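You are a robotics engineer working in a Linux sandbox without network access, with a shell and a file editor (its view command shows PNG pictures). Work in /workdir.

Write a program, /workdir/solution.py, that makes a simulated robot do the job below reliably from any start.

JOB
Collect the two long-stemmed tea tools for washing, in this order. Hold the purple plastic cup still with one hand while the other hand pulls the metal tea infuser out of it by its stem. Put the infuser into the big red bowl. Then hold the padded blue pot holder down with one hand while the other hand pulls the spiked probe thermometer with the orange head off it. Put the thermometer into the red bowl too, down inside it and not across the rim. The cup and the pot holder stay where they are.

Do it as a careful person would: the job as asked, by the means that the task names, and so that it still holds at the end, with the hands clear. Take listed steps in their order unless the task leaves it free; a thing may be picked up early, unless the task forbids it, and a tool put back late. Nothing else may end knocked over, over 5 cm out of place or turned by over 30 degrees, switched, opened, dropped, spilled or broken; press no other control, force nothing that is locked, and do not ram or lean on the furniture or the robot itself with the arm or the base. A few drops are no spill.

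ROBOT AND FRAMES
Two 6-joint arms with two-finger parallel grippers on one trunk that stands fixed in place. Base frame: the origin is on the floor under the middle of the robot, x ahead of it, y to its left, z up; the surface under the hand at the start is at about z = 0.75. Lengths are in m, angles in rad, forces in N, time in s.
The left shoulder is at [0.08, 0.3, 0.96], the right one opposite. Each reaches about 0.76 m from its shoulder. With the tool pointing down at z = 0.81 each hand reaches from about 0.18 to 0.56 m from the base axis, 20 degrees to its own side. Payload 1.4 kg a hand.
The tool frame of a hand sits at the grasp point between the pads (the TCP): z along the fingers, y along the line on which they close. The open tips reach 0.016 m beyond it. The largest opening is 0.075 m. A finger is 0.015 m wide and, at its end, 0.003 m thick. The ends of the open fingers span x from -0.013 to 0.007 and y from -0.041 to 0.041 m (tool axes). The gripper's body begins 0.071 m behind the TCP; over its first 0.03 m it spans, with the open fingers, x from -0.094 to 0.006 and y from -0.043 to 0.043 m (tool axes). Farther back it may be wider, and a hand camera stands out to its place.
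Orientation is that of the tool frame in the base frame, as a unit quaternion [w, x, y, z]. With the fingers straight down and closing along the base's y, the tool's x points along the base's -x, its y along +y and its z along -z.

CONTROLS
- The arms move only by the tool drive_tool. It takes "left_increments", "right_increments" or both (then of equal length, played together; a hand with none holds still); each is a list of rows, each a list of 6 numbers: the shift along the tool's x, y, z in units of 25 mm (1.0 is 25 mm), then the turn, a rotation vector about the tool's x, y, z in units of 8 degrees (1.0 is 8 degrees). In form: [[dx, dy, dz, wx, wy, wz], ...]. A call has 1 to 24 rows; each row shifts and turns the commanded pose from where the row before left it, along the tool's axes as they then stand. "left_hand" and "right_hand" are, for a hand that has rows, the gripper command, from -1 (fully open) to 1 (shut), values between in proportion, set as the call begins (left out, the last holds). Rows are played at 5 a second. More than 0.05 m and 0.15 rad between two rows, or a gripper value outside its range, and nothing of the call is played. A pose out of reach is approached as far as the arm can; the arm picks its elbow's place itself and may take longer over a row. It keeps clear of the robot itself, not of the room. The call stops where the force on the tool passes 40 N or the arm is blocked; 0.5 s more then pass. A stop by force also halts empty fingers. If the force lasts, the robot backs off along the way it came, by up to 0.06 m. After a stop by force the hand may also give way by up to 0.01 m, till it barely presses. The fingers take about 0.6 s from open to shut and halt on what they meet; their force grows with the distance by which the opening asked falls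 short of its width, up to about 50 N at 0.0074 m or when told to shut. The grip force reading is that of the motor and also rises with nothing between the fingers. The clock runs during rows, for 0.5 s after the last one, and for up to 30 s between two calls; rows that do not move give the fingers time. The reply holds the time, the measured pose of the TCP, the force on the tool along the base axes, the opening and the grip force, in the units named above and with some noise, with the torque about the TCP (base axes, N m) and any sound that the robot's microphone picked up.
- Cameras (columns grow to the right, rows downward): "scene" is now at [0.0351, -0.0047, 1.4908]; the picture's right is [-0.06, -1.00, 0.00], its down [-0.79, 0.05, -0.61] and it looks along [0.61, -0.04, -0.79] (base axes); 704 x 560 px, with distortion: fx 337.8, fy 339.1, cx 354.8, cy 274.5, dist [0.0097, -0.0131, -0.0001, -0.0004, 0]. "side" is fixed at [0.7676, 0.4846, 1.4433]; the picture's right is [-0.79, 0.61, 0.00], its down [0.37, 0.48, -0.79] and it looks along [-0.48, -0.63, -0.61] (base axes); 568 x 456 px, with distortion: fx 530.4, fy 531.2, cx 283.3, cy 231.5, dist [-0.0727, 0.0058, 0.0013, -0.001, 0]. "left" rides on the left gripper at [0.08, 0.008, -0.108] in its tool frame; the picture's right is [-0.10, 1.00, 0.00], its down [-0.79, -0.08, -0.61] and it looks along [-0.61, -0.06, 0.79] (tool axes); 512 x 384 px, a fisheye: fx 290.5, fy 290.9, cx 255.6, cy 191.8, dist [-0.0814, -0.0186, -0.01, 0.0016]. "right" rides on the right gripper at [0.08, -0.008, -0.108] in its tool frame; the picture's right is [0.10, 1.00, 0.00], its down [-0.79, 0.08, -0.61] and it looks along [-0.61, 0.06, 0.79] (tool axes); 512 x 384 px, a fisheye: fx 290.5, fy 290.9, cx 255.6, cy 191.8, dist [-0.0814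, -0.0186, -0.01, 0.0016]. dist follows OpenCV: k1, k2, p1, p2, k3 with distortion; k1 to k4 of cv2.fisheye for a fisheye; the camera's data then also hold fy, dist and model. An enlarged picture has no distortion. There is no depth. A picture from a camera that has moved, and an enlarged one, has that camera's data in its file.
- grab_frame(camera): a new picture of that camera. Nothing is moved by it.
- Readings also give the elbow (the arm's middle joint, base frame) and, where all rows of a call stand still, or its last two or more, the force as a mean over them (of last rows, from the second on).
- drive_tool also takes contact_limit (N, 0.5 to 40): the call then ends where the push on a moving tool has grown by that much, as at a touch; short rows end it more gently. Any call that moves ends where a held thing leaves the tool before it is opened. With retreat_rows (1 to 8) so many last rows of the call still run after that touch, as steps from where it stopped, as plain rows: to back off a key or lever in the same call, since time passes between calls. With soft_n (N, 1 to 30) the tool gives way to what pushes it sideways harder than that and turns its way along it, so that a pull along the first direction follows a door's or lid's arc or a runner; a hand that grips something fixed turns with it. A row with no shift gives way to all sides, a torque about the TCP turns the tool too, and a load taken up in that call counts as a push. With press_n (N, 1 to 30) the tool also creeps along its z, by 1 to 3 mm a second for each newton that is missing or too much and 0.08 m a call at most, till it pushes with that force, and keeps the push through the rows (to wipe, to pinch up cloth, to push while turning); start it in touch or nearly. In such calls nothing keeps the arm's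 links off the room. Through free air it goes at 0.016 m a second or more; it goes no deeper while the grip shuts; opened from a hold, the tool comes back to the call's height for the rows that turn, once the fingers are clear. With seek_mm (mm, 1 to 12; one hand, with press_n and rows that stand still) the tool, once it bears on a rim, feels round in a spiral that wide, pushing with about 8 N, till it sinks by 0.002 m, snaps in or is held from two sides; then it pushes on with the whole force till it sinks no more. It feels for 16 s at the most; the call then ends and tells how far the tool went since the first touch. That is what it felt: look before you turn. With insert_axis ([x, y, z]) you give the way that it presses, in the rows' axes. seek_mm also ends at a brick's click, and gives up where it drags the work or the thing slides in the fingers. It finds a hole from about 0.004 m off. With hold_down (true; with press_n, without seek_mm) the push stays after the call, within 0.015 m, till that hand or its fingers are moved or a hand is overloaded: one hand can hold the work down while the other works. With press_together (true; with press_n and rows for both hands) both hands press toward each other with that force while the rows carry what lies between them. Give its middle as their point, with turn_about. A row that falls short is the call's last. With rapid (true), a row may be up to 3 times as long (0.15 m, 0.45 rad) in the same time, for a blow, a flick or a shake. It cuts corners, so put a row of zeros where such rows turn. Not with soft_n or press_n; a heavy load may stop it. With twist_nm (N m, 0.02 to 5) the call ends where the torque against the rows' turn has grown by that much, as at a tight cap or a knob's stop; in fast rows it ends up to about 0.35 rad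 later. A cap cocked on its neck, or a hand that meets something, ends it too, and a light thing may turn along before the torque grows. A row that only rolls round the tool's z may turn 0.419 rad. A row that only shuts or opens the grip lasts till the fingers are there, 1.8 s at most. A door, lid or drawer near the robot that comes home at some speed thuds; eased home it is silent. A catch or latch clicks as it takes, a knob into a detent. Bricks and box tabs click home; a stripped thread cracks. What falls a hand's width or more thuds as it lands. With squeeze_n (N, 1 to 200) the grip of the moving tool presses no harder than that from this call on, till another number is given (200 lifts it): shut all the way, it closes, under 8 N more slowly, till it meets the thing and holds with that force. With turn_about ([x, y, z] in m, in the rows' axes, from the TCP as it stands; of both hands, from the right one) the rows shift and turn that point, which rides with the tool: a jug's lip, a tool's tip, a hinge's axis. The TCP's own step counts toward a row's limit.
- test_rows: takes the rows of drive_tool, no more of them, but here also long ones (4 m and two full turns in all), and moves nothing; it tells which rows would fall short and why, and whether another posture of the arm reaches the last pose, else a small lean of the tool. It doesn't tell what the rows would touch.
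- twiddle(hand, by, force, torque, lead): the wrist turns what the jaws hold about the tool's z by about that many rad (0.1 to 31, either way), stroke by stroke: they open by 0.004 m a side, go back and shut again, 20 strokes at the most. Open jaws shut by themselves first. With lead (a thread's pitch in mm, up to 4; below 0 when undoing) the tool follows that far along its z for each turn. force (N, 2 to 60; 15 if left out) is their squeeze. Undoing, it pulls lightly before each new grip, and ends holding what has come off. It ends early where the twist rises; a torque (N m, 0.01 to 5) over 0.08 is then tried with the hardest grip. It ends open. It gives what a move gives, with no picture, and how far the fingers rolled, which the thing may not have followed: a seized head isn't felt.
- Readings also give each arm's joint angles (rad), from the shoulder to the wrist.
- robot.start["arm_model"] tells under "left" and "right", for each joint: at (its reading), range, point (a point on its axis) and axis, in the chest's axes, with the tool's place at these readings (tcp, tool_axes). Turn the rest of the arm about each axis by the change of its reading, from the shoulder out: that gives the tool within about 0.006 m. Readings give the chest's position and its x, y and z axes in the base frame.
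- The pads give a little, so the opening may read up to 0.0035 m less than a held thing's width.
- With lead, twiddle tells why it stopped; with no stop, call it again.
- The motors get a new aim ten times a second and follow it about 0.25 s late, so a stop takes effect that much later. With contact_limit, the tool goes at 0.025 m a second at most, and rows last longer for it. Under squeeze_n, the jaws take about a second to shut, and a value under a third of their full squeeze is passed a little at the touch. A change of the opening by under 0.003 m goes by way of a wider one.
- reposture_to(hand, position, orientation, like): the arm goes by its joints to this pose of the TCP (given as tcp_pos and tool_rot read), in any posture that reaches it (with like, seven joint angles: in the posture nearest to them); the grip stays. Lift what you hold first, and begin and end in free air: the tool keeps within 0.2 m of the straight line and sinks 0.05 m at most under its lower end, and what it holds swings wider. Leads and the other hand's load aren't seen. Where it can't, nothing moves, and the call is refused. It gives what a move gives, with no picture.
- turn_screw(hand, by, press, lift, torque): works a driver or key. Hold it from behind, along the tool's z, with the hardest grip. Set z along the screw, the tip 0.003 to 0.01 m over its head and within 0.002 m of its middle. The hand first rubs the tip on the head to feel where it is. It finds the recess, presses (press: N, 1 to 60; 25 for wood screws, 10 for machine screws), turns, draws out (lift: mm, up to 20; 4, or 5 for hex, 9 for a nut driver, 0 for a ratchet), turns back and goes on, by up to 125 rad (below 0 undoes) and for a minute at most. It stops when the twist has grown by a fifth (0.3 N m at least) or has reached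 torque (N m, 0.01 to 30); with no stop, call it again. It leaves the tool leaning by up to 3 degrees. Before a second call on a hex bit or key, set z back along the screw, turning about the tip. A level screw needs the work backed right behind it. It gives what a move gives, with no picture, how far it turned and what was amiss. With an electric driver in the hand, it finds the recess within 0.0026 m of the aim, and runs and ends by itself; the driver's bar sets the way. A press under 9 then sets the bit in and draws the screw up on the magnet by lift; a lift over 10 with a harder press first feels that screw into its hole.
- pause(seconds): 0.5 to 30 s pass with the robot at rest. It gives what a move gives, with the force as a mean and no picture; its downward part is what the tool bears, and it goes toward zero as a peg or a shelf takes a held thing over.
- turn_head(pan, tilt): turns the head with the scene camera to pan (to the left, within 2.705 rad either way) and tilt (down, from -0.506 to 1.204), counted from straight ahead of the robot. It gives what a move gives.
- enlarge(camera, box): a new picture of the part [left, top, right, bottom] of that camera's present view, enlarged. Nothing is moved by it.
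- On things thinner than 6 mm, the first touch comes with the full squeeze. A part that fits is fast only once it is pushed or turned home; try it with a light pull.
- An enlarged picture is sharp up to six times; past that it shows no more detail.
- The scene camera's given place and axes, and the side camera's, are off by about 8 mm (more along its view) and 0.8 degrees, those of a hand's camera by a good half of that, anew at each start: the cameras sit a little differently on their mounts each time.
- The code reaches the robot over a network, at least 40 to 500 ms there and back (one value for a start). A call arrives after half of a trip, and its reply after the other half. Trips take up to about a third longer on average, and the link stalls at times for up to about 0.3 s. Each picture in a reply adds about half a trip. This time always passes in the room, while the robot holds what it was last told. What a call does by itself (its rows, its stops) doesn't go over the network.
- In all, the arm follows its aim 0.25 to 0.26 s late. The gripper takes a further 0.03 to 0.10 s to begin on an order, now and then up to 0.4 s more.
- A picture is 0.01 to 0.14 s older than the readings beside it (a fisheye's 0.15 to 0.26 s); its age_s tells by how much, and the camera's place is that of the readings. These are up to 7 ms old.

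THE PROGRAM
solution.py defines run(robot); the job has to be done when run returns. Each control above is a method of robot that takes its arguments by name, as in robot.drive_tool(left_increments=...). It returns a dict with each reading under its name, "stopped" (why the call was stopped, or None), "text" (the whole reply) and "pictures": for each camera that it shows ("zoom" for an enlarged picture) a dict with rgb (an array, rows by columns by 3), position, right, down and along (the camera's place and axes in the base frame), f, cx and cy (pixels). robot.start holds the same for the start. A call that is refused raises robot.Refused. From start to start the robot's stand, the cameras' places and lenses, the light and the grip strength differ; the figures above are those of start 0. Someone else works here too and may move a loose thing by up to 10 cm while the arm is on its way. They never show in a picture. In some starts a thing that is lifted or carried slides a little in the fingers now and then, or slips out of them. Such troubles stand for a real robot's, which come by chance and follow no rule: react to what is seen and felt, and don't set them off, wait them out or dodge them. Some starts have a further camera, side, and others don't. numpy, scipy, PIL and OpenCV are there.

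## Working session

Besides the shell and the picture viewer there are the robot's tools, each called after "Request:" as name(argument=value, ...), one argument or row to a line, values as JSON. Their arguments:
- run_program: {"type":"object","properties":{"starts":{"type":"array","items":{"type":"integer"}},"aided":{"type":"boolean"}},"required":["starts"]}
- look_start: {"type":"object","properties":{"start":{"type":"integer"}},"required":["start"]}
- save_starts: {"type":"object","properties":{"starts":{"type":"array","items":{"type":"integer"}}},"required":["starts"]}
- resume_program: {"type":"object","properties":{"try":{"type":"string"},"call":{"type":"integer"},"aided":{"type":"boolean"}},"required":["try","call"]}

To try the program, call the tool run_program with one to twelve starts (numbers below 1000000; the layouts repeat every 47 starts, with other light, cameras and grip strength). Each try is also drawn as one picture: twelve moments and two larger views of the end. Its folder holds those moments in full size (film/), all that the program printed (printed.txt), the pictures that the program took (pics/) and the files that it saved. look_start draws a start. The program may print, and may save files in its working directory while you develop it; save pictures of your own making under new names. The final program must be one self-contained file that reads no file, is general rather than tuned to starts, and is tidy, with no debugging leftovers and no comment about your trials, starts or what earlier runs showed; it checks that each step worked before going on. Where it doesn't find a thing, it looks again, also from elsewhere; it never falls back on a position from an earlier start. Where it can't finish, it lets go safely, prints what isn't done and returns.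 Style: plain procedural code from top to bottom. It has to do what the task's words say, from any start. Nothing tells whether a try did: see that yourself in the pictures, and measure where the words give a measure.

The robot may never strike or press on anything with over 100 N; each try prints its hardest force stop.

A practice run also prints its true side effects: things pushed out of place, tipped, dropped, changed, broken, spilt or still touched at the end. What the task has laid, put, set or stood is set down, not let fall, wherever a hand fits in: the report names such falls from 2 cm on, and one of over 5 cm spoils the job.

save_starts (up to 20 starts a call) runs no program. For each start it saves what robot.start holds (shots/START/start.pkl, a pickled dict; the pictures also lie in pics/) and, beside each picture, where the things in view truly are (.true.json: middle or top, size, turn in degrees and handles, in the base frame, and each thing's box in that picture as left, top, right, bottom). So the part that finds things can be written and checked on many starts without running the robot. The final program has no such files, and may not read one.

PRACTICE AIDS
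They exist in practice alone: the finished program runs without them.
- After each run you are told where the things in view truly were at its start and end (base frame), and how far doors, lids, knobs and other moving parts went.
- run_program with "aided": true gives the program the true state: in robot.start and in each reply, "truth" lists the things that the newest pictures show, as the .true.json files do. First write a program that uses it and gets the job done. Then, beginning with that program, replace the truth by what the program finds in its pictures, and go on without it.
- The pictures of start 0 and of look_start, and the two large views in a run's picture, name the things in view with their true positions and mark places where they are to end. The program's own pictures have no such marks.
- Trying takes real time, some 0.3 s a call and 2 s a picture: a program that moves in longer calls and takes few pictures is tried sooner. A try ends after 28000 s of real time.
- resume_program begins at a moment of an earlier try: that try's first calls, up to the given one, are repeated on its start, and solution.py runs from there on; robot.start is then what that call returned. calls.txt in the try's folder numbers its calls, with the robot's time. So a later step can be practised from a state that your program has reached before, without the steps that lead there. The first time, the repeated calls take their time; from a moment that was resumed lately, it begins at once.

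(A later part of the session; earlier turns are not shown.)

Request:
run_program(
  starts=[77,78,79,80,81,82,4321,55555,123456,777777,908172,31415],
)

```text
start 77: the program ran to its end; ended at 236 s after 93 calls; force stops 0; side effects: none; picture: runs/028_start77/film.png
truly, at the start (base frame, m): purple plastic cup middle [0.66, 0.15, 0.798], turned -90.0 degrees; tea infuser middle [0.66, 0.15, 0.824], turned -90.0 degrees; popcorn bowl top [0.5, -0.05, 0.76], turned -90.0 degrees; pot holder middle [0.48, 0.169, 0.758], turned -90.0 degrees; probe thermometer middle [0.48, 0.156, 0.77], turned -90.0 degrees; popcorn bowl middle [0.5, -0.05, 0.805], turned -90.0 degrees; cork placemat middle [0.48, -0.15, 0.752], turned -90.0 degrees; cork placemat middle [0.48, 0.45, 0.752], turned -90.0 degrees; slice of bread middle [0.779, 0.386, 0.771]; bread board middle [0.78, 0.445, 0.757], turned -90.0 degrees; slice of bread middle [0.779, 0.504, 0.771]
truly, at the end (base frame, m): purple plastic cup middle [0.662, 0.15, 0.798], turned -91.0 degrees; tea infuser middle [0.508, -0.044, 0.789], turned -48.0 degrees; popcorn bowl top [0.5, -0.05, 0.76], turned -90.0 degrees; pot holder middle [0.481, 0.168, 0.757], turned -90.0 degrees; probe thermometer middle [0.509, -0.072, 0.814], turned -64.0 degrees; popcorn bowl middle [0.5, -0.05, 0.805], turned -90.0 degrees; cork placemat middle [0.48, 0.45, 0.752], turned -90.0 degrees; cork placemat middle [0.48, -0.15, 0.752], turned -90.0 degrees
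The infuser is in the bowl.
The thermometer is in the bowl.

start 78: the program ran to its end; ended at 216 s after 89 calls; force stops 0; side effects: none; picture: runs/028_start78/film.png
truly, at the start (base frame, m): purple plastic cup middle [0.61, 0.15, 0.798], turned -90.0 degrees; tea infuser middle [0.61, 0.15, 0.824], turned -90.0 degrees; popcorn bowl top [0.45, -0.05, 0.76], turned -90.0 degrees; pot holder middle [0.43, 0.169, 0.758], turned -90.0 degrees; probe thermometer middle [0.43, 0.156, 0.77], turned -90.0 degrees; popcorn bowl middle [0.45, -0.05, 0.805], turned -90.0 degrees; cork placemat middle [0.43, 0.45, 0.752], turned -90.0 degrees; cork placemat middle [0.43, -0.15, 0.752], turned -90.0 degrees; slice of bread middle [0.729, 0.386, 0.771]; bread board middle [0.73, 0.445, 0.757], turned -90.0 degrees; slice of bread middle [0.729, 0.504, 0.771]
truly, at the end (base frame, m): purple plastic cup middle [0.614, 0.15, 0.798], turned -90.0 degrees; tea infuser middle [0.462, -0.048, 0.789], turned -87.0 degrees; popcorn bowl top [0.45, -0.05, 0.76], turned -90.0 degrees; pot holder middle [0.43, 0.168, 0.757], turned -90.0 degrees; probe thermometer middle [0.464, -0.072, 0.814], turned -62.0 degrees; popcorn bowl middle [0.45, -0.05, 0.805], turned -90.0 degrees; cork placemat middle [0.43, 0.45, 0.752], turned -90.0 degrees; cork placemat middle [0.43, -0.15, 0.752], turned -90.0 degrees
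The infuser is in the bowl.
The thermometer is in the bowl.

start 79: the program ran to its end; ended at 223 s after 93 calls; force stops 0; side effects: none; picture: runs/028_start79/film.png
truly, at the start (base frame, m): purple plastic cup middle [0.66, 0.1, 0.798], turned -90.0 degrees; tea infuser middle [0.66, 0.1, 0.824], turned -90.0 degrees; popcorn bowl top [0.5, -0.1, 0.76], turned -90.0 degrees; pot holder middle [0.48, 0.119, 0.758], turned -90.0 degrees; probe thermometer middle [0.48, 0.106, 0.77], turned -90.0 degrees; popcorn bowl middle [0.5, -0.1, 0.805], turned -90.0 degrees; cork placemat middle [0.48, -0.2, 0.752], turned -90.0 degrees; cork placemat middle [0.48, 0.4, 0.752], turned -90.0 degrees; slice of bread middle [0.779, 0.336, 0.771]; bread board middle [0.78, 0.395, 0.757], turned -90.0 degrees; slice of bread middle [0.779, 0.454, 0.771]
truly, at the end (base frame, m): purple plastic cup middle [0.662, 0.1, 0.798], turned -91.0 degrees; tea infuser middle [0.51, -0.096, 0.789], turned -62.0 degrees; popcorn bowl top [0.5, -0.1, 0.76], turned -90.0 degrees; pot holder middle [0.48, 0.117, 0.757], turned -90.0 degrees; probe thermometer middle [0.512, -0.122, 0.814], turned -66.0 degrees; popcorn bowl middle [0.5, -0.1, 0.805], turned -90.0 degrees; cork placemat middle [0.48, 0.401, 0.752], turned -90.0 degrees; cork placemat middle [0.48, -0.2, 0.752], turned -90.0 degrees
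The infuser is in the bowl.
The thermometer is in the bowl.

start 80: the program ran to its end; ended at 197 s after 90 calls; force stops 0; side effects: none; picture: runs/028_start80/film.png
truly, at the start (base frame, m): purple plastic cup middle [0.61, 0.1, 0.798], turned -90.0 degrees; tea infuser middle [0.61, 0.1, 0.824], turned -90.0 degrees; popcorn bowl top [0.45, -0.1, 0.76], turned -90.0 degrees; pot holder middle [0.43, 0.119, 0.758], turned -90.0 degrees; probe thermometer middle [0.43, 0.106, 0.77], turned -90.0 degrees; popcorn bowl middle [0.45, -0.1, 0.805], turned -90.0 degrees; cork placemat middle [0.43, -0.2, 0.752], turned -90.0 degrees; cork placemat middle [0.43, 0.4, 0.752], turned -90.0 degrees; slice of bread middle [0.729, 0.336, 0.771]; bread board middle [0.73, 0.395, 0.757], turned -90.0 degrees; slice of bread middle [0.729, 0.454, 0.771]
truly, at the end (base frame, m): purple plastic cup middle [0.613, 0.1, 0.798], turned -91.0 degrees; tea infuser middle [0.458, -0.094, 0.789], turned -85.0 degrees; popcorn bowl top [0.45, -0.1, 0.76], turned -90.0 degrees; pot holder middle [0.43, 0.118, 0.757], turned -90.0 degrees; probe thermometer middle [0.46, -0.123, 0.814], turned -68.0 degrees; popcorn bowl middle [0.45, -0.1, 0.805], turned -90.0 degrees; cork placemat middle [0.43, 0.401, 0.752], turned -90.0 degrees; cork placemat middle [0.43, -0.2, 0.752], turned -90.0 degrees
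The infuser is in the bowl.
The thermometer is in the bowl.

start 81: the program ran to its end; ended at 201 s after 88 calls; force stops 0; side effects: none; picture: runs/028_start81/film.png
truly, at the start (base frame, m): purple plastic cup middle [0.66, 0.1, 0.798], turned -90.0 degrees; tea infuser middle [0.66, 0.1, 0.824], turned -90.0 degrees; popcorn bowl top [0.5, -0.1, 0.76], turned -90.0 degrees; pot holder middle [0.48, 0.119, 0.758], turned -90.0 degrees; probe thermometer middle [0.48, 0.106, 0.77], turned -90.0 degrees; popcorn bowl middle [0.5, -0.1, 0.805], turned -90.0 degrees; cork placemat middle [0.48, 0.4, 0.752], turned -90.0 degrees; cork placemat middle [0.48, -0.2, 0.752], turned -90.0 degrees; slice of bread middle [0.779, 0.336, 0.771]; bread board middle [0.78, 0.395, 0.757], turned -90.0 degrees; slice of bread middle [0.779, 0.454, 0.771]
truly, at the end (base frame, m): purple plastic cup middle [0.661, 0.1, 0.798], turned -90.0 degrees; tea infuser middle [0.511, -0.097, 0.789], turned -62.0 degrees; popcorn bowl top [0.5, -0.1, 0.76], turned -90.0 degrees; pot holder middle [0.48, 0.118, 0.757], turned -90.0 degrees; probe thermometer middle [0.514, -0.123, 0.814], turned -61.0 degrees; popcorn bowl middle [0.5, -0.1, 0.805], turned -90.0 degrees; cork placemat middle [0.48, 0.401, 0.752], turned -90.0 degrees; cork placemat middle [0.48, -0.2, 0.752], turned -90.0 degrees
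The infuser is in the bowl.
The thermometer is in the bowl.

start 82: the program ran to its end; ended at 195 s after 88 calls; force stops 0; side effects: none; picture: runs/028_start82/film.png
truly, at the start (base frame, m): purple plastic cup middle [0.61, 0.1, 0.798], turned -90.0 degrees; tea infuser middle [0.61, 0.1, 0.824], turned -90.0 degrees; popcorn bowl top [0.45, -0.1, 0.76], turned -90.0 degrees; pot holder middle [0.43, 0.119, 0.758], turned -90.0 degrees; probe thermometer middle [0.43, 0.106, 0.77], turned -90.0 degrees; popcorn bowl middle [0.45, -0.1, 0.805], turned -90.0 degrees; cork placemat middle [0.43, 0.4, 0.752], turned -90.0 degrees; cork placemat middle [0.43, -0.2, 0.752], turned -90.0 degrees; slice of bread middle [0.729, 0.336, 0.771]; bread board middle [0.73, 0.395, 0.757], turned -90.0 degrees; slice of bread middle [0.729, 0.454, 0.771]
truly, at the end (base frame, m): purple plastic cup middle [0.61, 0.1, 0.798], turned -90.0 degrees; tea infuser middle [0.461, -0.098, 0.788], turned -99.0 degrees; popcorn bowl top [0.45, -0.1, 0.76], turned -90.0 degrees; pot holder middle [0.43, 0.118, 0.757], turned -90.0 degrees; probe thermometer middle [0.462, -0.123, 0.814], turned -71.0 degrees; popcorn bowl middle [0.45, -0.1, 0.805], turned -90.0 degrees; cork placemat middle [0.43, 0.401, 0.752], turned -90.0 degrees; cork placemat middle [0.43, -0.2, 0.752], turned -90.0 degrees
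The infuser is in the bowl.
The thermometer is in the bowl.

start 4321: the program ran to its end; ended at 199 s after 90 calls; force stops 0; side effects: none; picture: runs/028_start4321/film.png
truly, at the start (base frame, m): purple plastic cup middle [0.61, 0.1, 0.798], turned -90.0 degrees; tea infuser middle [0.61, 0.1, 0.824], turned -90.0 degrees; popcorn bowl top [0.45, -0.1, 0.76], turned -90.0 degrees; pot holder middle [0.43, 0.119, 0.758], turned -90.0 degrees; probe thermometer middle [0.43, 0.106, 0.77], turned -90.0 degrees; popcorn bowl middle [0.45, -0.1, 0.805], turned -90.0 degrees; cork placemat middle [0.43, -0.2, 0.752], turned -90.0 degrees; cork placemat middle [0.43, 0.4, 0.752], turned -90.0 degrees; slice of bread middle [0.729, 0.336, 0.771]; bread board middle [0.73, 0.395, 0.757], turned -90.0 degrees; slice of bread middle [0.729, 0.454, 0.771]
truly, at the end (base frame, m): purple plastic cup middle [0.613, 0.1, 0.798], turned -91.0 degrees; tea infuser middle [0.457, -0.093, 0.789], turned -85.0 degrees; popcorn bowl top [0.45, -0.1, 0.76], turned -90.0 degrees; pot holder middle [0.43, 0.118, 0.757], turned -90.0 degrees; probe thermometer middle [0.461, -0.121, 0.814], turned -62.0 degrees; popcorn bowl middle [0.45, -0.1, 0.805], turned -90.0 degrees; cork placemat middle [0.43, 0.401, 0.752], turned -90.0 degrees; cork placemat middle [0.43, -0.2, 0.752], turned -90.0 degrees
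The infuser is in the bowl.
The thermometer is in the bowl.

start 55555: the program ran to its end; ended at 210 s after 89 calls; force stops 0; side effects: none; picture: runs/028_start55555/film.png
truly, at the start (base frame, m): purple plastic cup middle [0.66, 0.15, 0.798], turned -90.0 degrees; tea infuser middle [0.66, 0.15, 0.824], turned -90.0 degrees; popcorn bowl top [0.5, -0.05, 0.76], turned -90.0 degrees; pot holder middle [0.48, 0.169, 0.758], turned -90.0 degrees; probe thermometer middle [0.48, 0.156, 0.77], turned -90.0 degrees; popcorn bowl middle [0.5, -0.05, 0.805], turned -90.0 degrees; cork placemat middle [0.48, -0.15, 0.752], turned -90.0 degrees; cork placemat middle [0.48, 0.45, 0.752], turned -90.0 degrees; slice of bread middle [0.779, 0.386, 0.771]; bread board middle [0.78, 0.445, 0.757], turned -90.0 degrees
truly, at the end (base frame, m): purple plastic cup middle [0.663, 0.15, 0.798], turned -91.0 degrees; tea infuser middle [0.507, -0.043, 0.789], turned -53.0 degrees; popcorn bowl top [0.5, -0.049, 0.76], turned -90.0 degrees; pot holder middle [0.48, 0.168, 0.757], turned -90.0 degrees; probe thermometer middle [0.512, -0.072, 0.814], turned -60.0 degrees; popcorn bowl middle [0.5, -0.049, 0.805], turned -90.0 degrees; cork placemat middle [0.48, 0.45, 0.752], turned -90.0 degrees; cork placemat middle [0.48, -0.15, 0.752], turned -90.0 degrees
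The infuser is in the bowl.
The thermometer is in the bowl.

start 123456: the program ran to its end; ended at 250 s after 98 calls; force stops 0; side effects: none; picture: runs/028_start123456/film.png
truly, at the start (base frame, m): purple plastic cup middle [0.66, 0.1, 0.798], turned -90.0 degrees; tea infuser middle [0.66, 0.1, 0.824], turned -90.0 degrees; popcorn bowl top [0.5, -0.1, 0.76], turned -90.0 degrees; pot holder middle [0.48, 0.119, 0.758], turned -90.0 degrees; probe thermometer middle [0.48, 0.106, 0.77], turned -90.0 degrees; popcorn bowl middle [0.5, -0.1, 0.805], turned -90.0 degrees; cork placemat middle [0.48, 0.4, 0.752], turned -90.0 degrees; cork placemat middle [0.48, -0.2, 0.752], turned -90.0 degrees; slice of bread middle [0.779, 0.336, 0.771]; bread board middle [0.78, 0.395, 0.757], turned -90.0 degrees; slice of bread middle [0.779, 0.454, 0.771]
truly, at the end (base frame, m): purple plastic cup middle [0.66, 0.099, 0.798], turned -90.0 degrees; tea infuser middle [0.509, -0.095, 0.789], turned -61.0 degrees; popcorn bowl top [0.5, -0.1, 0.76], turned -90.0 degrees; pot holder middle [0.48, 0.118, 0.757], turned -90.0 degrees; probe thermometer middle [0.513, -0.121, 0.813], turned -60.0 degrees; popcorn bowl middle [0.5, -0.1, 0.805], turned -90.0 degrees; cork placemat middle [0.48, 0.401, 0.752], turned -90.0 degrees; cork placemat middle [0.48, -0.2, 0.752], turned -90.0 degrees
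The infuser is in the bowl.
The thermometer is in the bowl.

start 777777: the program ran to its end; ended at 229 s after 94 calls; force stops 0; side effects: none; picture: runs/028_start777777/film.png
truly, at the start (base frame, m): purple plastic cup middle [0.66, 0.15, 0.798], turned -90.0 degrees; tea infuser middle [0.66, 0.15, 0.824], turned -90.0 degrees; popcorn bowl top [0.5, -0.05, 0.76], turned -90.0 degrees; pot holder middle [0.48, 0.169, 0.758], turned -90.0 degrees; probe thermometer middle [0.48, 0.156, 0.77], turned -90.0 degrees; popcorn bowl middle [0.5, -0.05, 0.805], turned -90.0 degrees; cork placemat middle [0.48, -0.15, 0.752], turned -90.0 degrees; cork placemat middle [0.48, 0.45, 0.752], turned -90.0 degrees; slice of bread middle [0.779, 0.386, 0.771]; bread board middle [0.78, 0.445, 0.757], turned -90.0 degrees; slice of bread middle [0.779, 0.504, 0.771]
truly, at the end (base frame, m): purple plastic cup middle [0.66, 0.149, 0.798], turned -90.0 degrees; tea infuser middle [0.508, -0.044, 0.789], turned -52.0 degrees; popcorn bowl top [0.5, -0.05, 0.76], turned -90.0 degrees; pot holder middle [0.48, 0.168, 0.757], turned -90.0 degrees; probe thermometer middle [0.51, -0.072, 0.814], turned -66.0 degrees; popcorn bowl middle [0.5, -0.05, 0.805], turned -90.0 degrees; cork placemat middle [0.48, 0.451, 0.752], turned -90.0 degrees; cork placemat middle [0.48, -0.15, 0.752], turned -90.0 degrees
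The infuser is in the bowl.
The thermometer is in the bowl.

start 908172: the program ran to its end; ended at 207 s after 88 calls; force stops 0; side effects: none; picture: runs/028_start908172/film.png
truly, at the start (base frame, m): purple plastic cup middle [0.66, 0.1, 0.798], turned -90.0 degrees; tea infuser middle [0.66, 0.1, 0.824], turned -90.0 degrees; popcorn bowl top [0.5, -0.1, 0.76], turned -90.0 degrees; pot holder middle [0.48, 0.119, 0.758], turned -90.0 degrees; probe thermometer middle [0.48, 0.106, 0.77], turned -90.0 degrees; popcorn bowl middle [0.5, -0.1, 0.805], turned -90.0 degrees; cork placemat middle [0.48, -0.2, 0.752], turned -90.0 degrees; cork placemat middle [0.48, 0.4, 0.752], turned -90.0 degrees; slice of bread middle [0.779, 0.336, 0.771]; bread board middle [0.78, 0.395, 0.757], turned -90.0 degrees; slice of bread middle [0.779, 0.454, 0.771]
truly, at the end (base frame, m): purple plastic cup middle [0.662, 0.1, 0.798], turned -91.0 degrees; tea infuser middle [0.511, -0.097, 0.789], turned -58.0 degrees; popcorn bowl top [0.5, -0.1, 0.76], turned -90.0 degrees; pot holder middle [0.479, 0.118, 0.757], turned -90.0 degrees; probe thermometer middle [0.512, -0.123, 0.814], turned -64.0 degrees; popcorn bowl middle [0.5, -0.1, 0.805], turned -90.0 degrees; cork placemat middle [0.48, 0.401, 0.752], turned -90.0 degrees; cork placemat middle [0.48, -0.2, 0.752], turned -90.0 degrees
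The infuser is in the bowl.
The thermometer is in the bowl.

start 31415: the program ran to its end; ended at 274 s after 115 calls; force stops 0; side effects: none; picture: runs/028_start31415/film.png
truly, at the start (base frame, m): purple plastic cup middle [0.61, 0.1, 0.798], turned -90.0 degrees; tea infuser middle [0.61, 0.1, 0.824], turned -90.0 degrees; popcorn bowl top [0.45, -0.1, 0.76], turned -90.0 degrees; pot holder middle [0.43, 0.119, 0.758], turned -90.0 degrees; probe thermometer middle [0.43, 0.106, 0.77], turned -90.0 degrees; popcorn bowl middle [0.45, -0.1, 0.805], turned -90.0 degrees; cork placemat middle [0.43, -0.2, 0.752], turned -90.0 degrees; cork placemat middle [0.43, 0.4, 0.752], turned -90.0 degrees; slice of bread middle [0.729, 0.336, 0.771]; bread board middle [0.73, 0.395, 0.757], turned -90.0 degrees; slice of bread middle [0.729, 0.454, 0.771]
truly, at the end (base frame, m): purple plastic cup middle [0.612, 0.099, 0.798], turned -90.0 degrees; tea infuser middle [0.458, -0.094, 0.789], turned -99.0 degrees; popcorn bowl top [0.45, -0.1, 0.76], turned -90.0 degrees; pot holder middle [0.431, 0.117, 0.757], turned -90.0 degrees; probe thermometer middle [0.461, -0.123, 0.814], turned -65.0 degrees; popcorn bowl middle [0.45, -0.1, 0.805], turned -90.0 degrees; cork placemat middle [0.43, 0.401, 0.752], turned -90.0 degrees; cork placemat middle [0.43, -0.2, 0.752], turned -90.0 degrees
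Trouble: the left arm was stopped: stopped in row 12 (left hand): the held thing left the tool; the commanded pose is now the measured one
The infuser is in the bowl.
The thermometer is in the bowl.
```

```bash
cd /workdir && cat > dev/ends2.py <<'E'
"""last enlarged table picture of tries (no log needed), cut round the things"""
import sys,glob,numpy as np,cv2
from PIL import Image
ims=[]
for d in sorted(glob.glob(f'/workdir/runs/{sys.argv[1]}_*')):
    im=np.array(Image.open(sorted(glob.glob(d+'/pics/*_zoom.png'))[-1]).convert('RGB'));g=np.log(im.astype(float)+6);m=((g[...,0]-g[...,1])>0.65).astype(np.uint8)
    n,l,s,c=cv2.connectedComponentsWithStats(m);k=1+s[1:,4].argmax();x,y,w,h=s[k,:4];r=int(max(w,h)*1.1);cx,cy=x+w//2-int(0.45*w),y+h//2
    o=cv2.resize(cv2.copyMakeBorder(im,r,r,r,r,0)[cy:cy+int(1.8*r),cx:cx+2*r],(400,360),interpolation=cv2.INTER_AREA);o=(255*(o/255.)**0.7).astype(np.uint8)
    cv2.putText(o,d.split('/')[-1],(3,14),0,0.5,(255,255,0),1);ims.append(o)
ims+=[ims[0]*0]*(-len(ims)%4)
Image.fromarray(np.vstack([np.hstack(ims[i:i+4]) for i in range(0,len(ims),4)])).save('/workdir/dev/m.png')
E
python3 dev/ends2.py 028
```

```text
(no output)
```

View /workdir/dev/m.png

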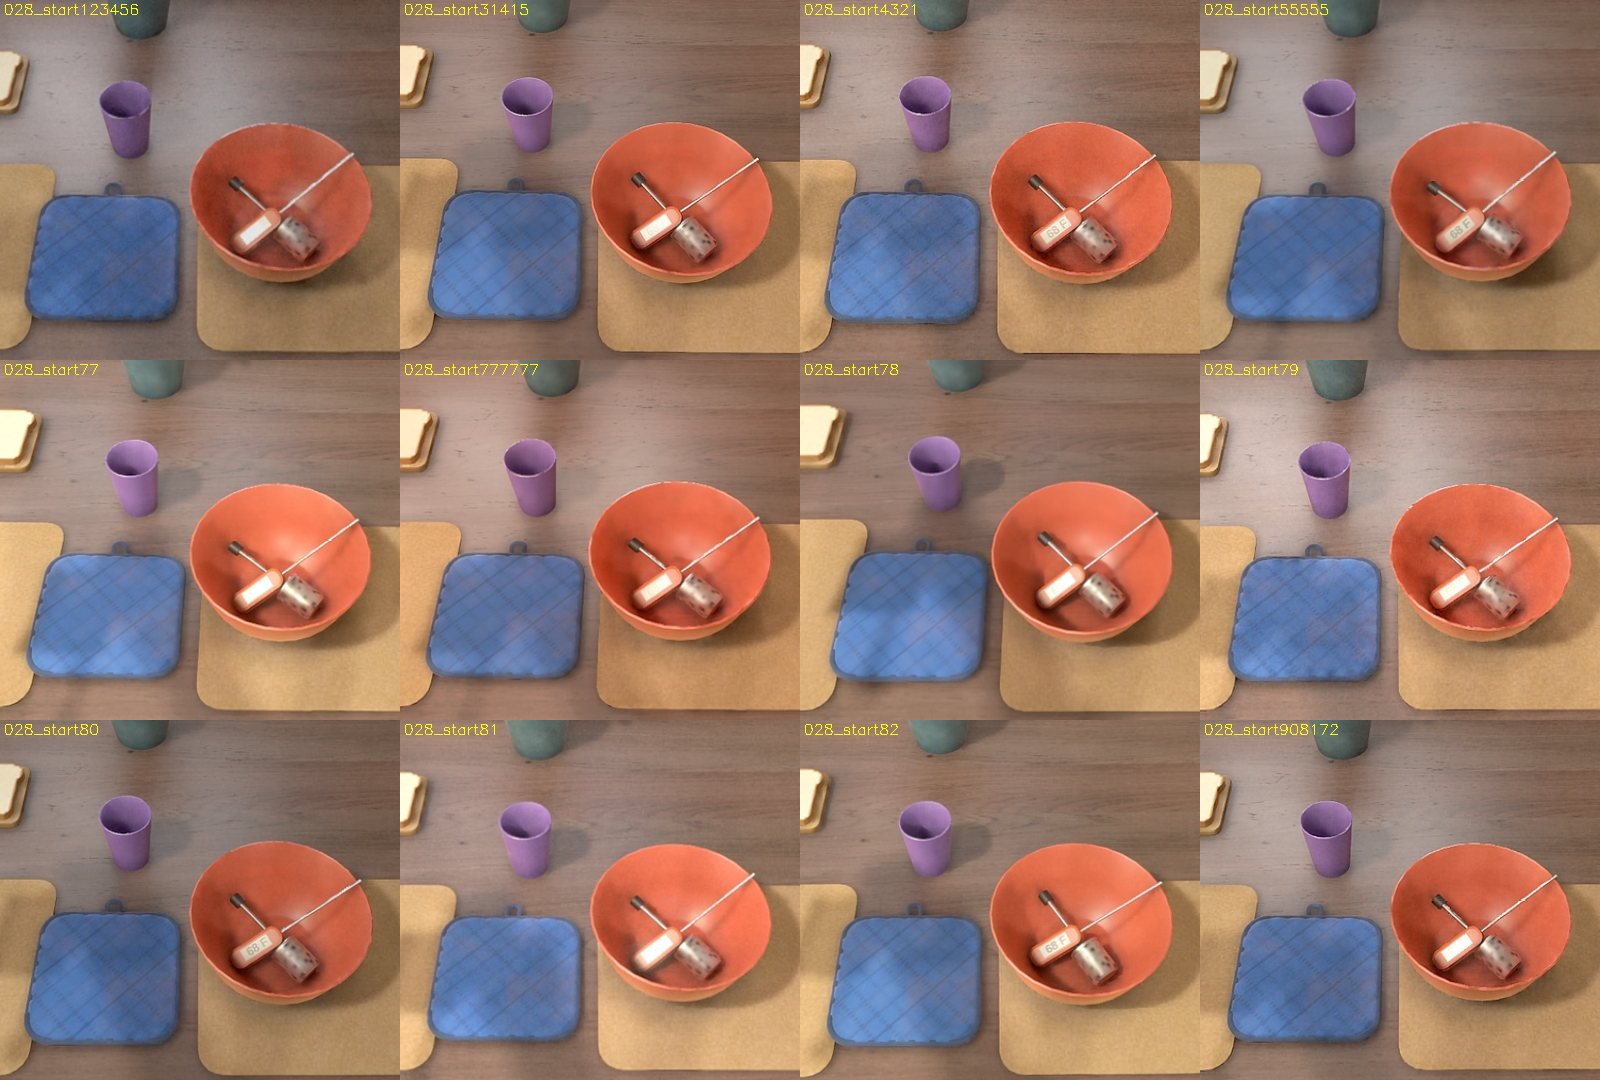

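View /workdir/runs/028_start31415/film.png

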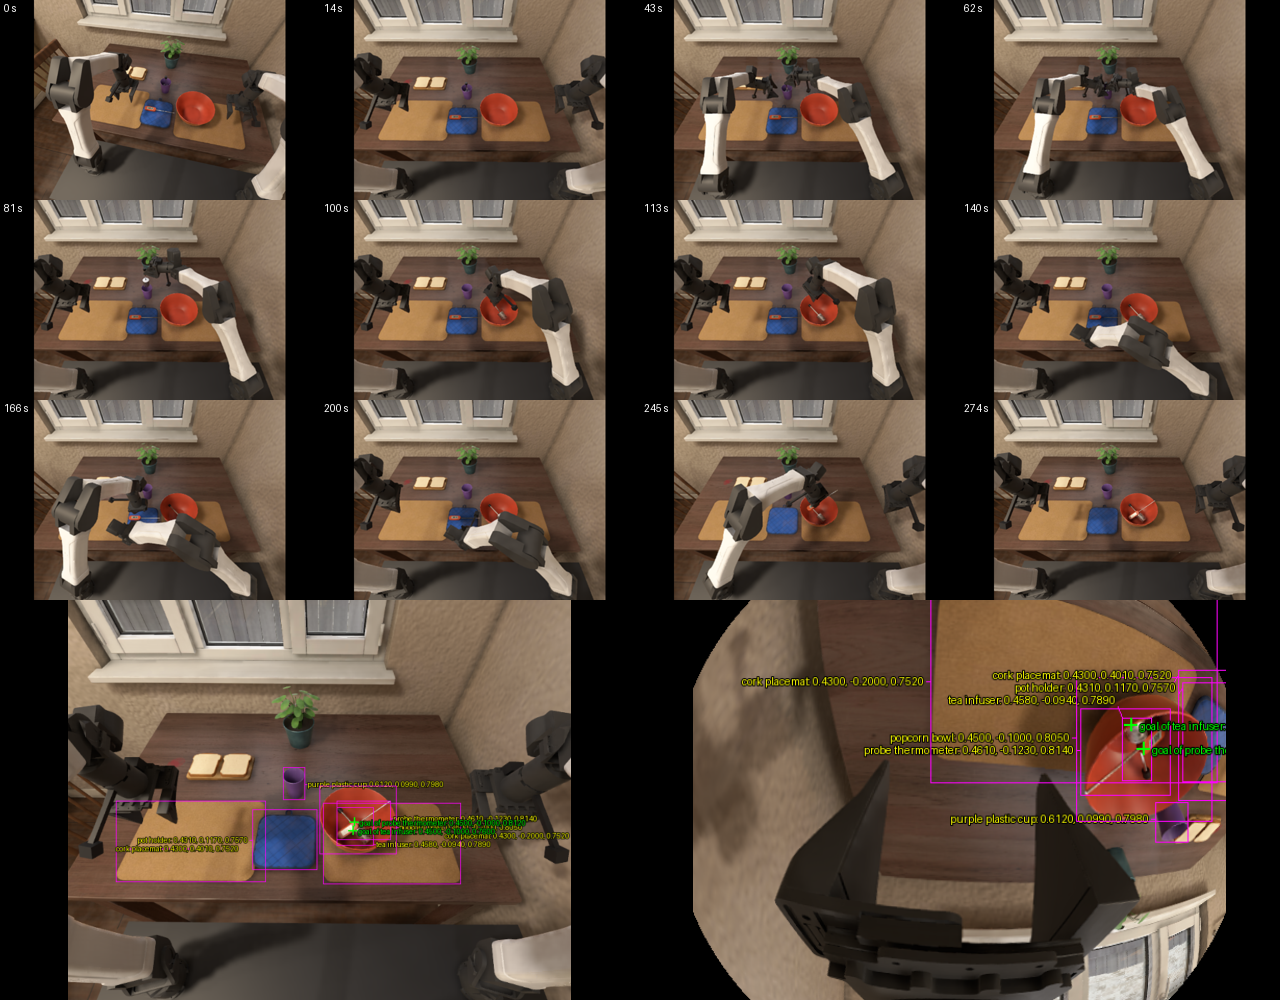

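Request:
run_program(
  starts=[83,84,85,86,87,88,89,90,91,92,93,94],
)

```text
start 83: the program ran to its end; ended at 198 s after 89 calls; force stops 0; side effects: none; picture: runs/029_start83/film.png
truly, at the start (base frame, m): purple plastic cup middle [0.66, 0.1, 0.798], turned -90.0 degrees; tea infuser middle [0.66, 0.1, 0.824], turned -90.0 degrees; popcorn bowl top [0.5, -0.1, 0.76], turned -90.0 degrees; pot holder middle [0.48, 0.119, 0.758], turned -90.0 degrees; probe thermometer middle [0.48, 0.106, 0.77], turned -90.0 degrees; popcorn bowl middle [0.5, -0.1, 0.805], turned -90.0 degrees; cork placemat middle [0.48, 0.4, 0.752], turned -90.0 degrees; cork placemat middle [0.48, -0.2, 0.752], turned -90.0 degrees; slice of bread middle [0.779, 0.336, 0.771]; bread board middle [0.78, 0.395, 0.757], turned -90.0 degrees; slice of bread middle [0.779, 0.454, 0.771]
truly, at the end (base frame, m): purple plastic cup middle [0.66, 0.1, 0.798], turned -90.0 degrees; tea infuser middle [0.516, -0.102, 0.789], turned -71.0 degrees; popcorn bowl top [0.5, -0.1, 0.76], turned -90.0 degrees; pot holder middle [0.48, 0.117, 0.757], turned -90.0 degrees; probe thermometer middle [0.513, -0.123, 0.814], turned -69.0 degrees; popcorn bowl middle [0.5, -0.1, 0.805], turned -90.0 degrees; cork placemat middle [0.48, 0.401, 0.752], turned -90.0 degrees; cork placemat middle [0.48, -0.2, 0.752], turned -90.0 degrees
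The infuser is in the bowl.
The thermometer is in the bowl.

start 84: the program ran to its end; ended at 215 s after 90 calls; force stops 0; side effects: none; picture: runs/029_start84/film.png
truly, at the start (base frame, m): purple plastic cup middle [0.61, 0.1, 0.798], turned -90.0 degrees; tea infuser middle [0.61, 0.1, 0.824], turned -90.0 degrees; popcorn bowl top [0.45, -0.1, 0.76], turned -90.0 degrees; pot holder middle [0.43, 0.119, 0.758], turned -90.0 degrees; probe thermometer middle [0.43, 0.106, 0.77], turned -90.0 degrees; popcorn bowl middle [0.45, -0.1, 0.805], turned -90.0 degrees; cork placemat middle [0.43, 0.4, 0.752], turned -90.0 degrees; cork placemat middle [0.43, -0.2, 0.752], turned -90.0 degrees; slice of bread middle [0.729, 0.336, 0.771]; bread board middle [0.73, 0.395, 0.757], turned -90.0 degrees; slice of bread middle [0.729, 0.454, 0.771]
truly, at the end (base frame, m): purple plastic cup middle [0.61, 0.1, 0.798], turned -90.0 degrees; tea infuser middle [0.464, -0.1, 0.788], turned -70.0 degrees; popcorn bowl top [0.45, -0.1, 0.76], turned -90.0 degrees; pot holder middle [0.431, 0.118, 0.757], turned -90.0 degrees; probe thermometer middle [0.463, -0.123, 0.814], turned -66.0 degrees; popcorn bowl middle [0.45, -0.1, 0.805], turned -90.0 degrees; cork placemat middle [0.43, 0.401, 0.752], turned -90.0 degrees; cork placemat middle [0.43, -0.2, 0.752], turned -90.0 degrees
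The infuser is in the bowl.
The thermometer is in the bowl.

start 85: the program ran to its end; ended at 216 s after 98 calls; force stops 0; side effects: none; picture: runs/029_start85/film.png
truly, at the start (base frame, m): purple plastic cup middle [0.66, 0.1, 0.798], turned -90.0 degrees; tea infuser middle [0.66, 0.1, 0.824], turned -90.0 degrees; popcorn bowl top [0.5, -0.1, 0.76], turned -90.0 degrees; pot holder middle [0.48, 0.119, 0.758], turned -90.0 degrees; probe thermometer middle [0.48, 0.106, 0.77], turned -90.0 degrees; popcorn bowl middle [0.5, -0.1, 0.805], turned -90.0 degrees; cork placemat middle [0.48, -0.2, 0.752], turned -90.0 degrees; cork placemat middle [0.48, 0.4, 0.752], turned -90.0 degrees; slice of bread middle [0.779, 0.336, 0.771]; bread board middle [0.78, 0.395, 0.757], turned -90.0 degrees; slice of bread middle [0.779, 0.454, 0.771]
truly, at the end (base frame, m): purple plastic cup middle [0.661, 0.1, 0.798], turned -90.0 degrees; tea infuser middle [0.51, -0.096, 0.789], turned -60.0 degrees; popcorn bowl top [0.5, -0.1, 0.76], turned -90.0 degrees; pot holder middle [0.481, 0.117, 0.757], turned -90.0 degrees; probe thermometer middle [0.513, -0.121, 0.813], turned -60.0 degrees; popcorn bowl middle [0.5, -0.1, 0.805], turned -90.0 degrees; cork placemat middle [0.48, 0.401, 0.752], turned -90.0 degrees; cork placemat middle [0.48, -0.2, 0.752], turned -90.0 degrees
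The infuser is in the bowl.
The thermometer is in the bowl.

start 86: the program ran to its end; ended at 222 s after 89 calls; force stops 0; side effects: none; picture: runs/029_start86/film.png
truly, at the start (base frame, m): purple plastic cup middle [0.61, 0.1, 0.798], turned -90.0 degrees; tea infuser middle [0.61, 0.1, 0.824], turned -90.0 degrees; popcorn bowl top [0.45, -0.1, 0.76], turned -90.0 degrees; pot holder middle [0.43, 0.119, 0.758], turned -90.0 degrees; probe thermometer middle [0.43, 0.106, 0.77], turned -90.0 degrees; popcorn bowl middle [0.45, -0.1, 0.805], turned -90.0 degrees; cork placemat middle [0.43, 0.4, 0.752], turned -90.0 degrees; cork placemat middle [0.43, -0.2, 0.752], turned -90.0 degrees; slice of bread middle [0.729, 0.336, 0.771]; bread board middle [0.73, 0.395, 0.757], turned -90.0 degrees; slice of bread middle [0.729, 0.454, 0.771]
truly, at the end (base frame, m): purple plastic cup middle [0.611, 0.1, 0.798], turned -91.0 degrees; tea infuser middle [0.459, -0.095, 0.789], turned -87.0 degrees; popcorn bowl top [0.45, -0.1, 0.76], turned -90.0 degrees; pot holder middle [0.43, 0.118, 0.757], turned -90.0 degrees; probe thermometer middle [0.461, -0.123, 0.814], turned -65.0 degrees; popcorn bowl middle [0.45, -0.1, 0.805], turned -90.0 degrees; cork placemat middle [0.43, 0.401, 0.752], turned -90.0 degrees; cork placemat middle [0.43, -0.2, 0.752], turned -90.0 degrees
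The infuser is in the bowl.
The thermometer is in the bowl.

start 87: the program ran to its end; ended at 213 s after 92 calls; force stops 0; side effects: none; picture: runs/029_start87/film.png
truly, at the start (base frame, m): purple plastic cup middle [0.66, 0.1, 0.798], turned -90.0 degrees; tea infuser middle [0.66, 0.1, 0.824], turned -90.0 degrees; popcorn bowl top [0.5, -0.1, 0.76], turned -90.0 degrees; pot holder middle [0.48, 0.119, 0.758], turned -90.0 degrees; probe thermometer middle [0.48, 0.106, 0.77], turned -90.0 degrees; popcorn bowl middle [0.5, -0.1, 0.805], turned -90.0 degrees; cork placemat middle [0.48, -0.2, 0.752], turned -90.0 degrees; cork placemat middle [0.48, 0.4, 0.752], turned -90.0 degrees; slice of bread middle [0.779, 0.336, 0.771]; bread board middle [0.78, 0.395, 0.757], turned -90.0 degrees; slice of bread middle [0.779, 0.454, 0.771]
truly, at the end (base frame, m): purple plastic cup middle [0.663, 0.1, 0.798], turned -91.0 degrees; tea infuser middle [0.512, -0.098, 0.789], turned -55.0 degrees; popcorn bowl top [0.5, -0.1, 0.76], turned -90.0 degrees; pot holder middle [0.481, 0.118, 0.757], turned -90.0 degrees; probe thermometer middle [0.514, -0.12, 0.813], turned -58.0 degrees; popcorn bowl middle [0.5, -0.1, 0.805], turned -90.0 degrees; cork placemat middle [0.48, 0.401, 0.752], turned -90.0 degrees; cork placemat middle [0.48, -0.2, 0.752], turned -90.0 degrees
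The infuser is in the bowl.
The thermometer is in the bowl.

start 88: the program ran to its end; ended at 249 s after 90 calls; force stops 0; side effects: none; picture: runs/029_start88/film.png
truly, at the start (base frame, m): purple plastic cup middle [0.61, 0.1, 0.798], turned -90.0 degrees; tea infuser middle [0.61, 0.1, 0.824], turned -90.0 degrees; popcorn bowl top [0.45, -0.1, 0.76], turned -90.0 degrees; pot holder middle [0.43, 0.119, 0.758], turned -90.0 degrees; probe thermometer middle [0.43, 0.106, 0.77], turned -90.0 degrees; popcorn bowl middle [0.45, -0.1, 0.805], turned -90.0 degrees; cork placemat middle [0.43, -0.2, 0.752], turned -90.0 degrees; cork placemat middle [0.43, 0.4, 0.752], turned -90.0 degrees; slice of bread middle [0.729, 0.336, 0.771]; bread board middle [0.73, 0.395, 0.757], turned -90.0 degrees; slice of bread middle [0.729, 0.454, 0.771]
truly, at the end (base frame, m): purple plastic cup middle [0.611, 0.1, 0.798], turned -90.0 degrees; tea infuser middle [0.462, -0.098, 0.789], turned -70.0 degrees; popcorn bowl top [0.45, -0.1, 0.76], turned -90.0 degrees; pot holder middle [0.43, 0.117, 0.757], turned -90.0 degrees; probe thermometer middle [0.463, -0.124, 0.814], turned -69.0 degrees; popcorn bowl middle [0.45, -0.1, 0.805], turned -90.0 degrees; cork placemat middle [0.43, 0.401, 0.752], turned -90.0 degrees; cork placemat middle [0.43, -0.2, 0.752], turned -90.0 degrees
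The infuser is in the bowl.
The thermometer is in the bowl.

start 89: the program ran to its end; ended at 219 s after 94 calls; force stops 0; side effects: none; picture: runs/029_start89/film.png
truly, at the start (base frame, m): purple plastic cup middle [0.66, 0.1, 0.798], turned -90.0 degrees; tea infuser middle [0.66, 0.1, 0.824], turned -90.0 degrees; popcorn bowl top [0.5, -0.1, 0.76], turned -90.0 degrees; pot holder middle [0.48, 0.119, 0.758], turned -90.0 degrees; probe thermometer middle [0.48, 0.106, 0.77], turned -90.0 degrees; popcorn bowl middle [0.5, -0.1, 0.805], turned -90.0 degrees; cork placemat middle [0.48, -0.2, 0.752], turned -90.0 degrees; cork placemat middle [0.48, 0.4, 0.752], turned -90.0 degrees; slice of bread middle [0.779, 0.336, 0.771]; bread board middle [0.78, 0.395, 0.757], turned -90.0 degrees; slice of bread middle [0.779, 0.454, 0.771]
truly, at the end (base frame, m): purple plastic cup middle [0.66, 0.099, 0.798], turned -89.0 degrees; tea infuser middle [0.511, -0.097, 0.789], turned -62.0 degrees; popcorn bowl top [0.5, -0.1, 0.76], turned -90.0 degrees; pot holder middle [0.481, 0.118, 0.757], turned -90.0 degrees; probe thermometer middle [0.513, -0.123, 0.814], turned -63.0 degrees; popcorn bowl middle [0.5, -0.1, 0.805], turned -90.0 degrees; cork placemat middle [0.48, 0.4, 0.752], turned -90.0 degrees; cork placemat middle [0.48, -0.2, 0.752], turned -90.0 degrees
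The infuser is in the bowl.
The thermometer is in the bowl.

start 90: the program ran to its end; ended at 227 s after 89 calls; force stops 0; side effects: none; picture: runs/029_start90/film.png
truly, at the start (base frame, m): purple plastic cup middle [0.61, 0.1, 0.798], turned -90.0 degrees; tea infuser middle [0.61, 0.1, 0.824], turned -90.0 degrees; popcorn bowl top [0.45, -0.1, 0.76], turned -90.0 degrees; pot holder middle [0.43, 0.119, 0.758], turned -90.0 degrees; probe thermometer middle [0.43, 0.106, 0.77], turned -90.0 degrees; popcorn bowl middle [0.45, -0.1, 0.805], turned -90.0 degrees; cork placemat middle [0.43, 0.4, 0.752], turned -90.0 degrees; cork placemat middle [0.43, -0.2, 0.752], turned -90.0 degrees; slice of bread middle [0.729, 0.336, 0.771]; bread board middle [0.73, 0.395, 0.757], turned -90.0 degrees; slice of bread middle [0.729, 0.454, 0.771]
truly, at the end (base frame, m): purple plastic cup middle [0.611, 0.099, 0.798], turned -90.0 degrees; tea infuser middle [0.463, -0.1, 0.788], turned -98.0 degrees; popcorn bowl top [0.45, -0.1, 0.76], turned -90.0 degrees; pot holder middle [0.43, 0.118, 0.757], turned -90.0 degrees; probe thermometer middle [0.464, -0.123, 0.814], turned -65.0 degrees; popcorn bowl middle [0.45, -0.1, 0.805], turned -90.0 degrees; cork placemat middle [0.43, 0.4, 0.752], turned -90.0 degrees; cork placemat middle [0.43, -0.2, 0.752], turned -90.0 degrees
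The infuser is in the bowl.
The thermometer is in the bowl.

start 91: the program ran to its end; ended at 227 s after 89 calls; force stops 0; side effects: none; picture: runs/029_start91/film.png
truly, at the start (base frame, m): purple plastic cup middle [0.61, 0.1, 0.798], turned -90.0 degrees; tea infuser middle [0.61, 0.1, 0.824], turned -90.0 degrees; popcorn bowl top [0.45, -0.1, 0.76], turned -90.0 degrees; pot holder middle [0.43, 0.119, 0.758], turned -90.0 degrees; probe thermometer middle [0.43, 0.106, 0.77], turned -90.0 degrees; popcorn bowl middle [0.45, -0.1, 0.805], turned -90.0 degrees; cork placemat middle [0.43, -0.2, 0.752], turned -90.0 degrees; cork placemat middle [0.43, 0.4, 0.752], turned -90.0 degrees; slice of bread middle [0.729, 0.336, 0.771]; bread board middle [0.73, 0.395, 0.757], turned -90.0 degrees; slice of bread middle [0.729, 0.454, 0.771]
truly, at the end (base frame, m): purple plastic cup middle [0.612, 0.099, 0.798], turned -91.0 degrees; tea infuser middle [0.462, -0.099, 0.789], turned -97.0 degrees; popcorn bowl top [0.45, -0.1, 0.76], turned -90.0 degrees; pot holder middle [0.43, 0.118, 0.757], turned -90.0 degrees; probe thermometer middle [0.465, -0.122, 0.814], turned -61.0 degrees; popcorn bowl middle [0.45, -0.1, 0.805], turned -90.0 degrees; cork placemat middle [0.43, 0.4, 0.752], turned -90.0 degrees; cork placemat middle [0.43, -0.2, 0.752], turned -90.0 degrees
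The infuser is in the bowl.
The thermometer is in the bowl.

start 92: the program ran to its end; ended at 203 s after 91 calls; force stops 0; side effects: none; picture: runs/029_start92/film.png
truly, at the start (base frame, m): purple plastic cup middle [0.61, 0.1, 0.798], turned -90.0 degrees; tea infuser middle [0.61, 0.1, 0.824], turned -90.0 degrees; popcorn bowl top [0.45, -0.1, 0.76], turned -90.0 degrees; pot holder middle [0.43, 0.119, 0.758], turned -90.0 degrees; probe thermometer middle [0.43, 0.106, 0.77], turned -90.0 degrees; popcorn bowl middle [0.45, -0.1, 0.805], turned -90.0 degrees; cork placemat middle [0.43, 0.4, 0.752], turned -90.0 degrees; cork placemat middle [0.43, -0.2, 0.752], turned -90.0 degrees; slice of bread middle [0.729, 0.336, 0.771]; bread board middle [0.73, 0.395, 0.757], turned -90.0 degrees; slice of bread middle [0.729, 0.454, 0.771]
truly, at the end (base frame, m): purple plastic cup middle [0.61, 0.1, 0.798], turned -90.0 degrees; tea infuser middle [0.461, -0.097, 0.789], turned -86.0 degrees; popcorn bowl top [0.45, -0.1, 0.76], turned -90.0 degrees; pot holder middle [0.43, 0.118, 0.757], turned -90.0 degrees; probe thermometer middle [0.463, -0.123, 0.814], turned -65.0 degrees; popcorn bowl middle [0.45, -0.1, 0.805], turned -90.0 degrees; cork placemat middle [0.43, 0.401, 0.752], turned -90.0 degrees; cork placemat middle [0.43, -0.2, 0.752], turned -90.0 degrees
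The infuser is in the bowl.
The thermometer is in the bowl.

start 93: the program ran to its end; ended at 205 s after 90 calls; force stops 0; side effects: none; picture: runs/029_start93/film.png
truly, at the start (base frame, m): purple plastic cup middle [0.61, 0.1, 0.798], turned -90.0 degrees; tea infuser middle [0.61, 0.1, 0.824], turned -90.0 degrees; popcorn bowl top [0.45, -0.1, 0.76], turned -90.0 degrees; pot holder middle [0.43, 0.119, 0.758], turned -90.0 degrees; probe thermometer middle [0.43, 0.106, 0.77], turned -90.0 degrees; popcorn bowl middle [0.45, -0.1, 0.805], turned -90.0 degrees; cork placemat middle [0.43, -0.2, 0.752], turned -90.0 degrees; cork placemat middle [0.43, 0.4, 0.752], turned -90.0 degrees; slice of bread middle [0.729, 0.336, 0.771]; bread board middle [0.73, 0.395, 0.757], turned -90.0 degrees; slice of bread middle [0.729, 0.454, 0.771]
truly, at the end (base frame, m): purple plastic cup middle [0.609, 0.099, 0.798], turned -90.0 degrees; tea infuser middle [0.464, -0.101, 0.789], turned -97.0 degrees; popcorn bowl top [0.45, -0.1, 0.76], turned -90.0 degrees; pot holder middle [0.43, 0.118, 0.757], turned -90.0 degrees; probe thermometer middle [0.464, -0.122, 0.814], turned -69.0 degrees; popcorn bowl middle [0.45, -0.1, 0.805], turned -90.0 degrees; cork placemat middle [0.43, 0.4, 0.752], turned -90.0 degrees; cork placemat middle [0.43, -0.2, 0.752], turned -90.0 degrees
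The infuser is in the bowl.
The thermometer is in the bowl.

start 94: the program ran to its end; ended at 199 s after 86 calls; force stops 0; side effects: none; picture: runs/029_start94/film.png
truly, at the start (base frame, m): purple plastic cup middle [0.61, 0.05, 0.798], turned -90.0 degrees; tea infuser middle [0.61, 0.05, 0.824], turned -90.0 degrees; popcorn bowl top [0.45, -0.15, 0.76], turned -90.0 degrees; pot holder middle [0.43, 0.069, 0.758], turned -90.0 degrees; probe thermometer middle [0.43, 0.056, 0.77], turned -90.0 degrees; popcorn bowl middle [0.45, -0.15, 0.805], turned -90.0 degrees; cork placemat middle [0.43, 0.35, 0.752], turned -90.0 degrees; cork placemat middle [0.43, -0.25, 0.752], turned -90.0 degrees; slice of bread middle [0.729, 0.286, 0.771]; bread board middle [0.73, 0.345, 0.757], turned -90.0 degrees; slice of bread middle [0.729, 0.404, 0.771]
truly, at the end (base frame, m): purple plastic cup middle [0.614, 0.05, 0.798], turned -90.0 degrees; tea infuser middle [0.464, -0.15, 0.788], turned -174.0 degrees; popcorn bowl top [0.45, -0.15, 0.76], turned -90.0 degrees; pot holder middle [0.431, 0.068, 0.757], turned -90.0 degrees; probe thermometer middle [0.464, -0.174, 0.815], turned -70.0 degrees; popcorn bowl middle [0.45, -0.15, 0.805], turned -90.0 degrees; cork placemat middle [0.43, 0.351, 0.752], turned -90.0 degrees; cork placemat middle [0.43, -0.25, 0.752], turned -90.0 degrees
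The infuser is in the bowl.
The thermometer is in the bowl.
```

```bash
cd /workdir && python3 dev/ends2.py 029; md5sum solution.py runs/029_start94/solution.py
```

```text
e68c768381177d5046547dd7c07cc203  solution.py
e68c768381177d5046547dd7c07cc203  runs/029_start94/solution.py
```

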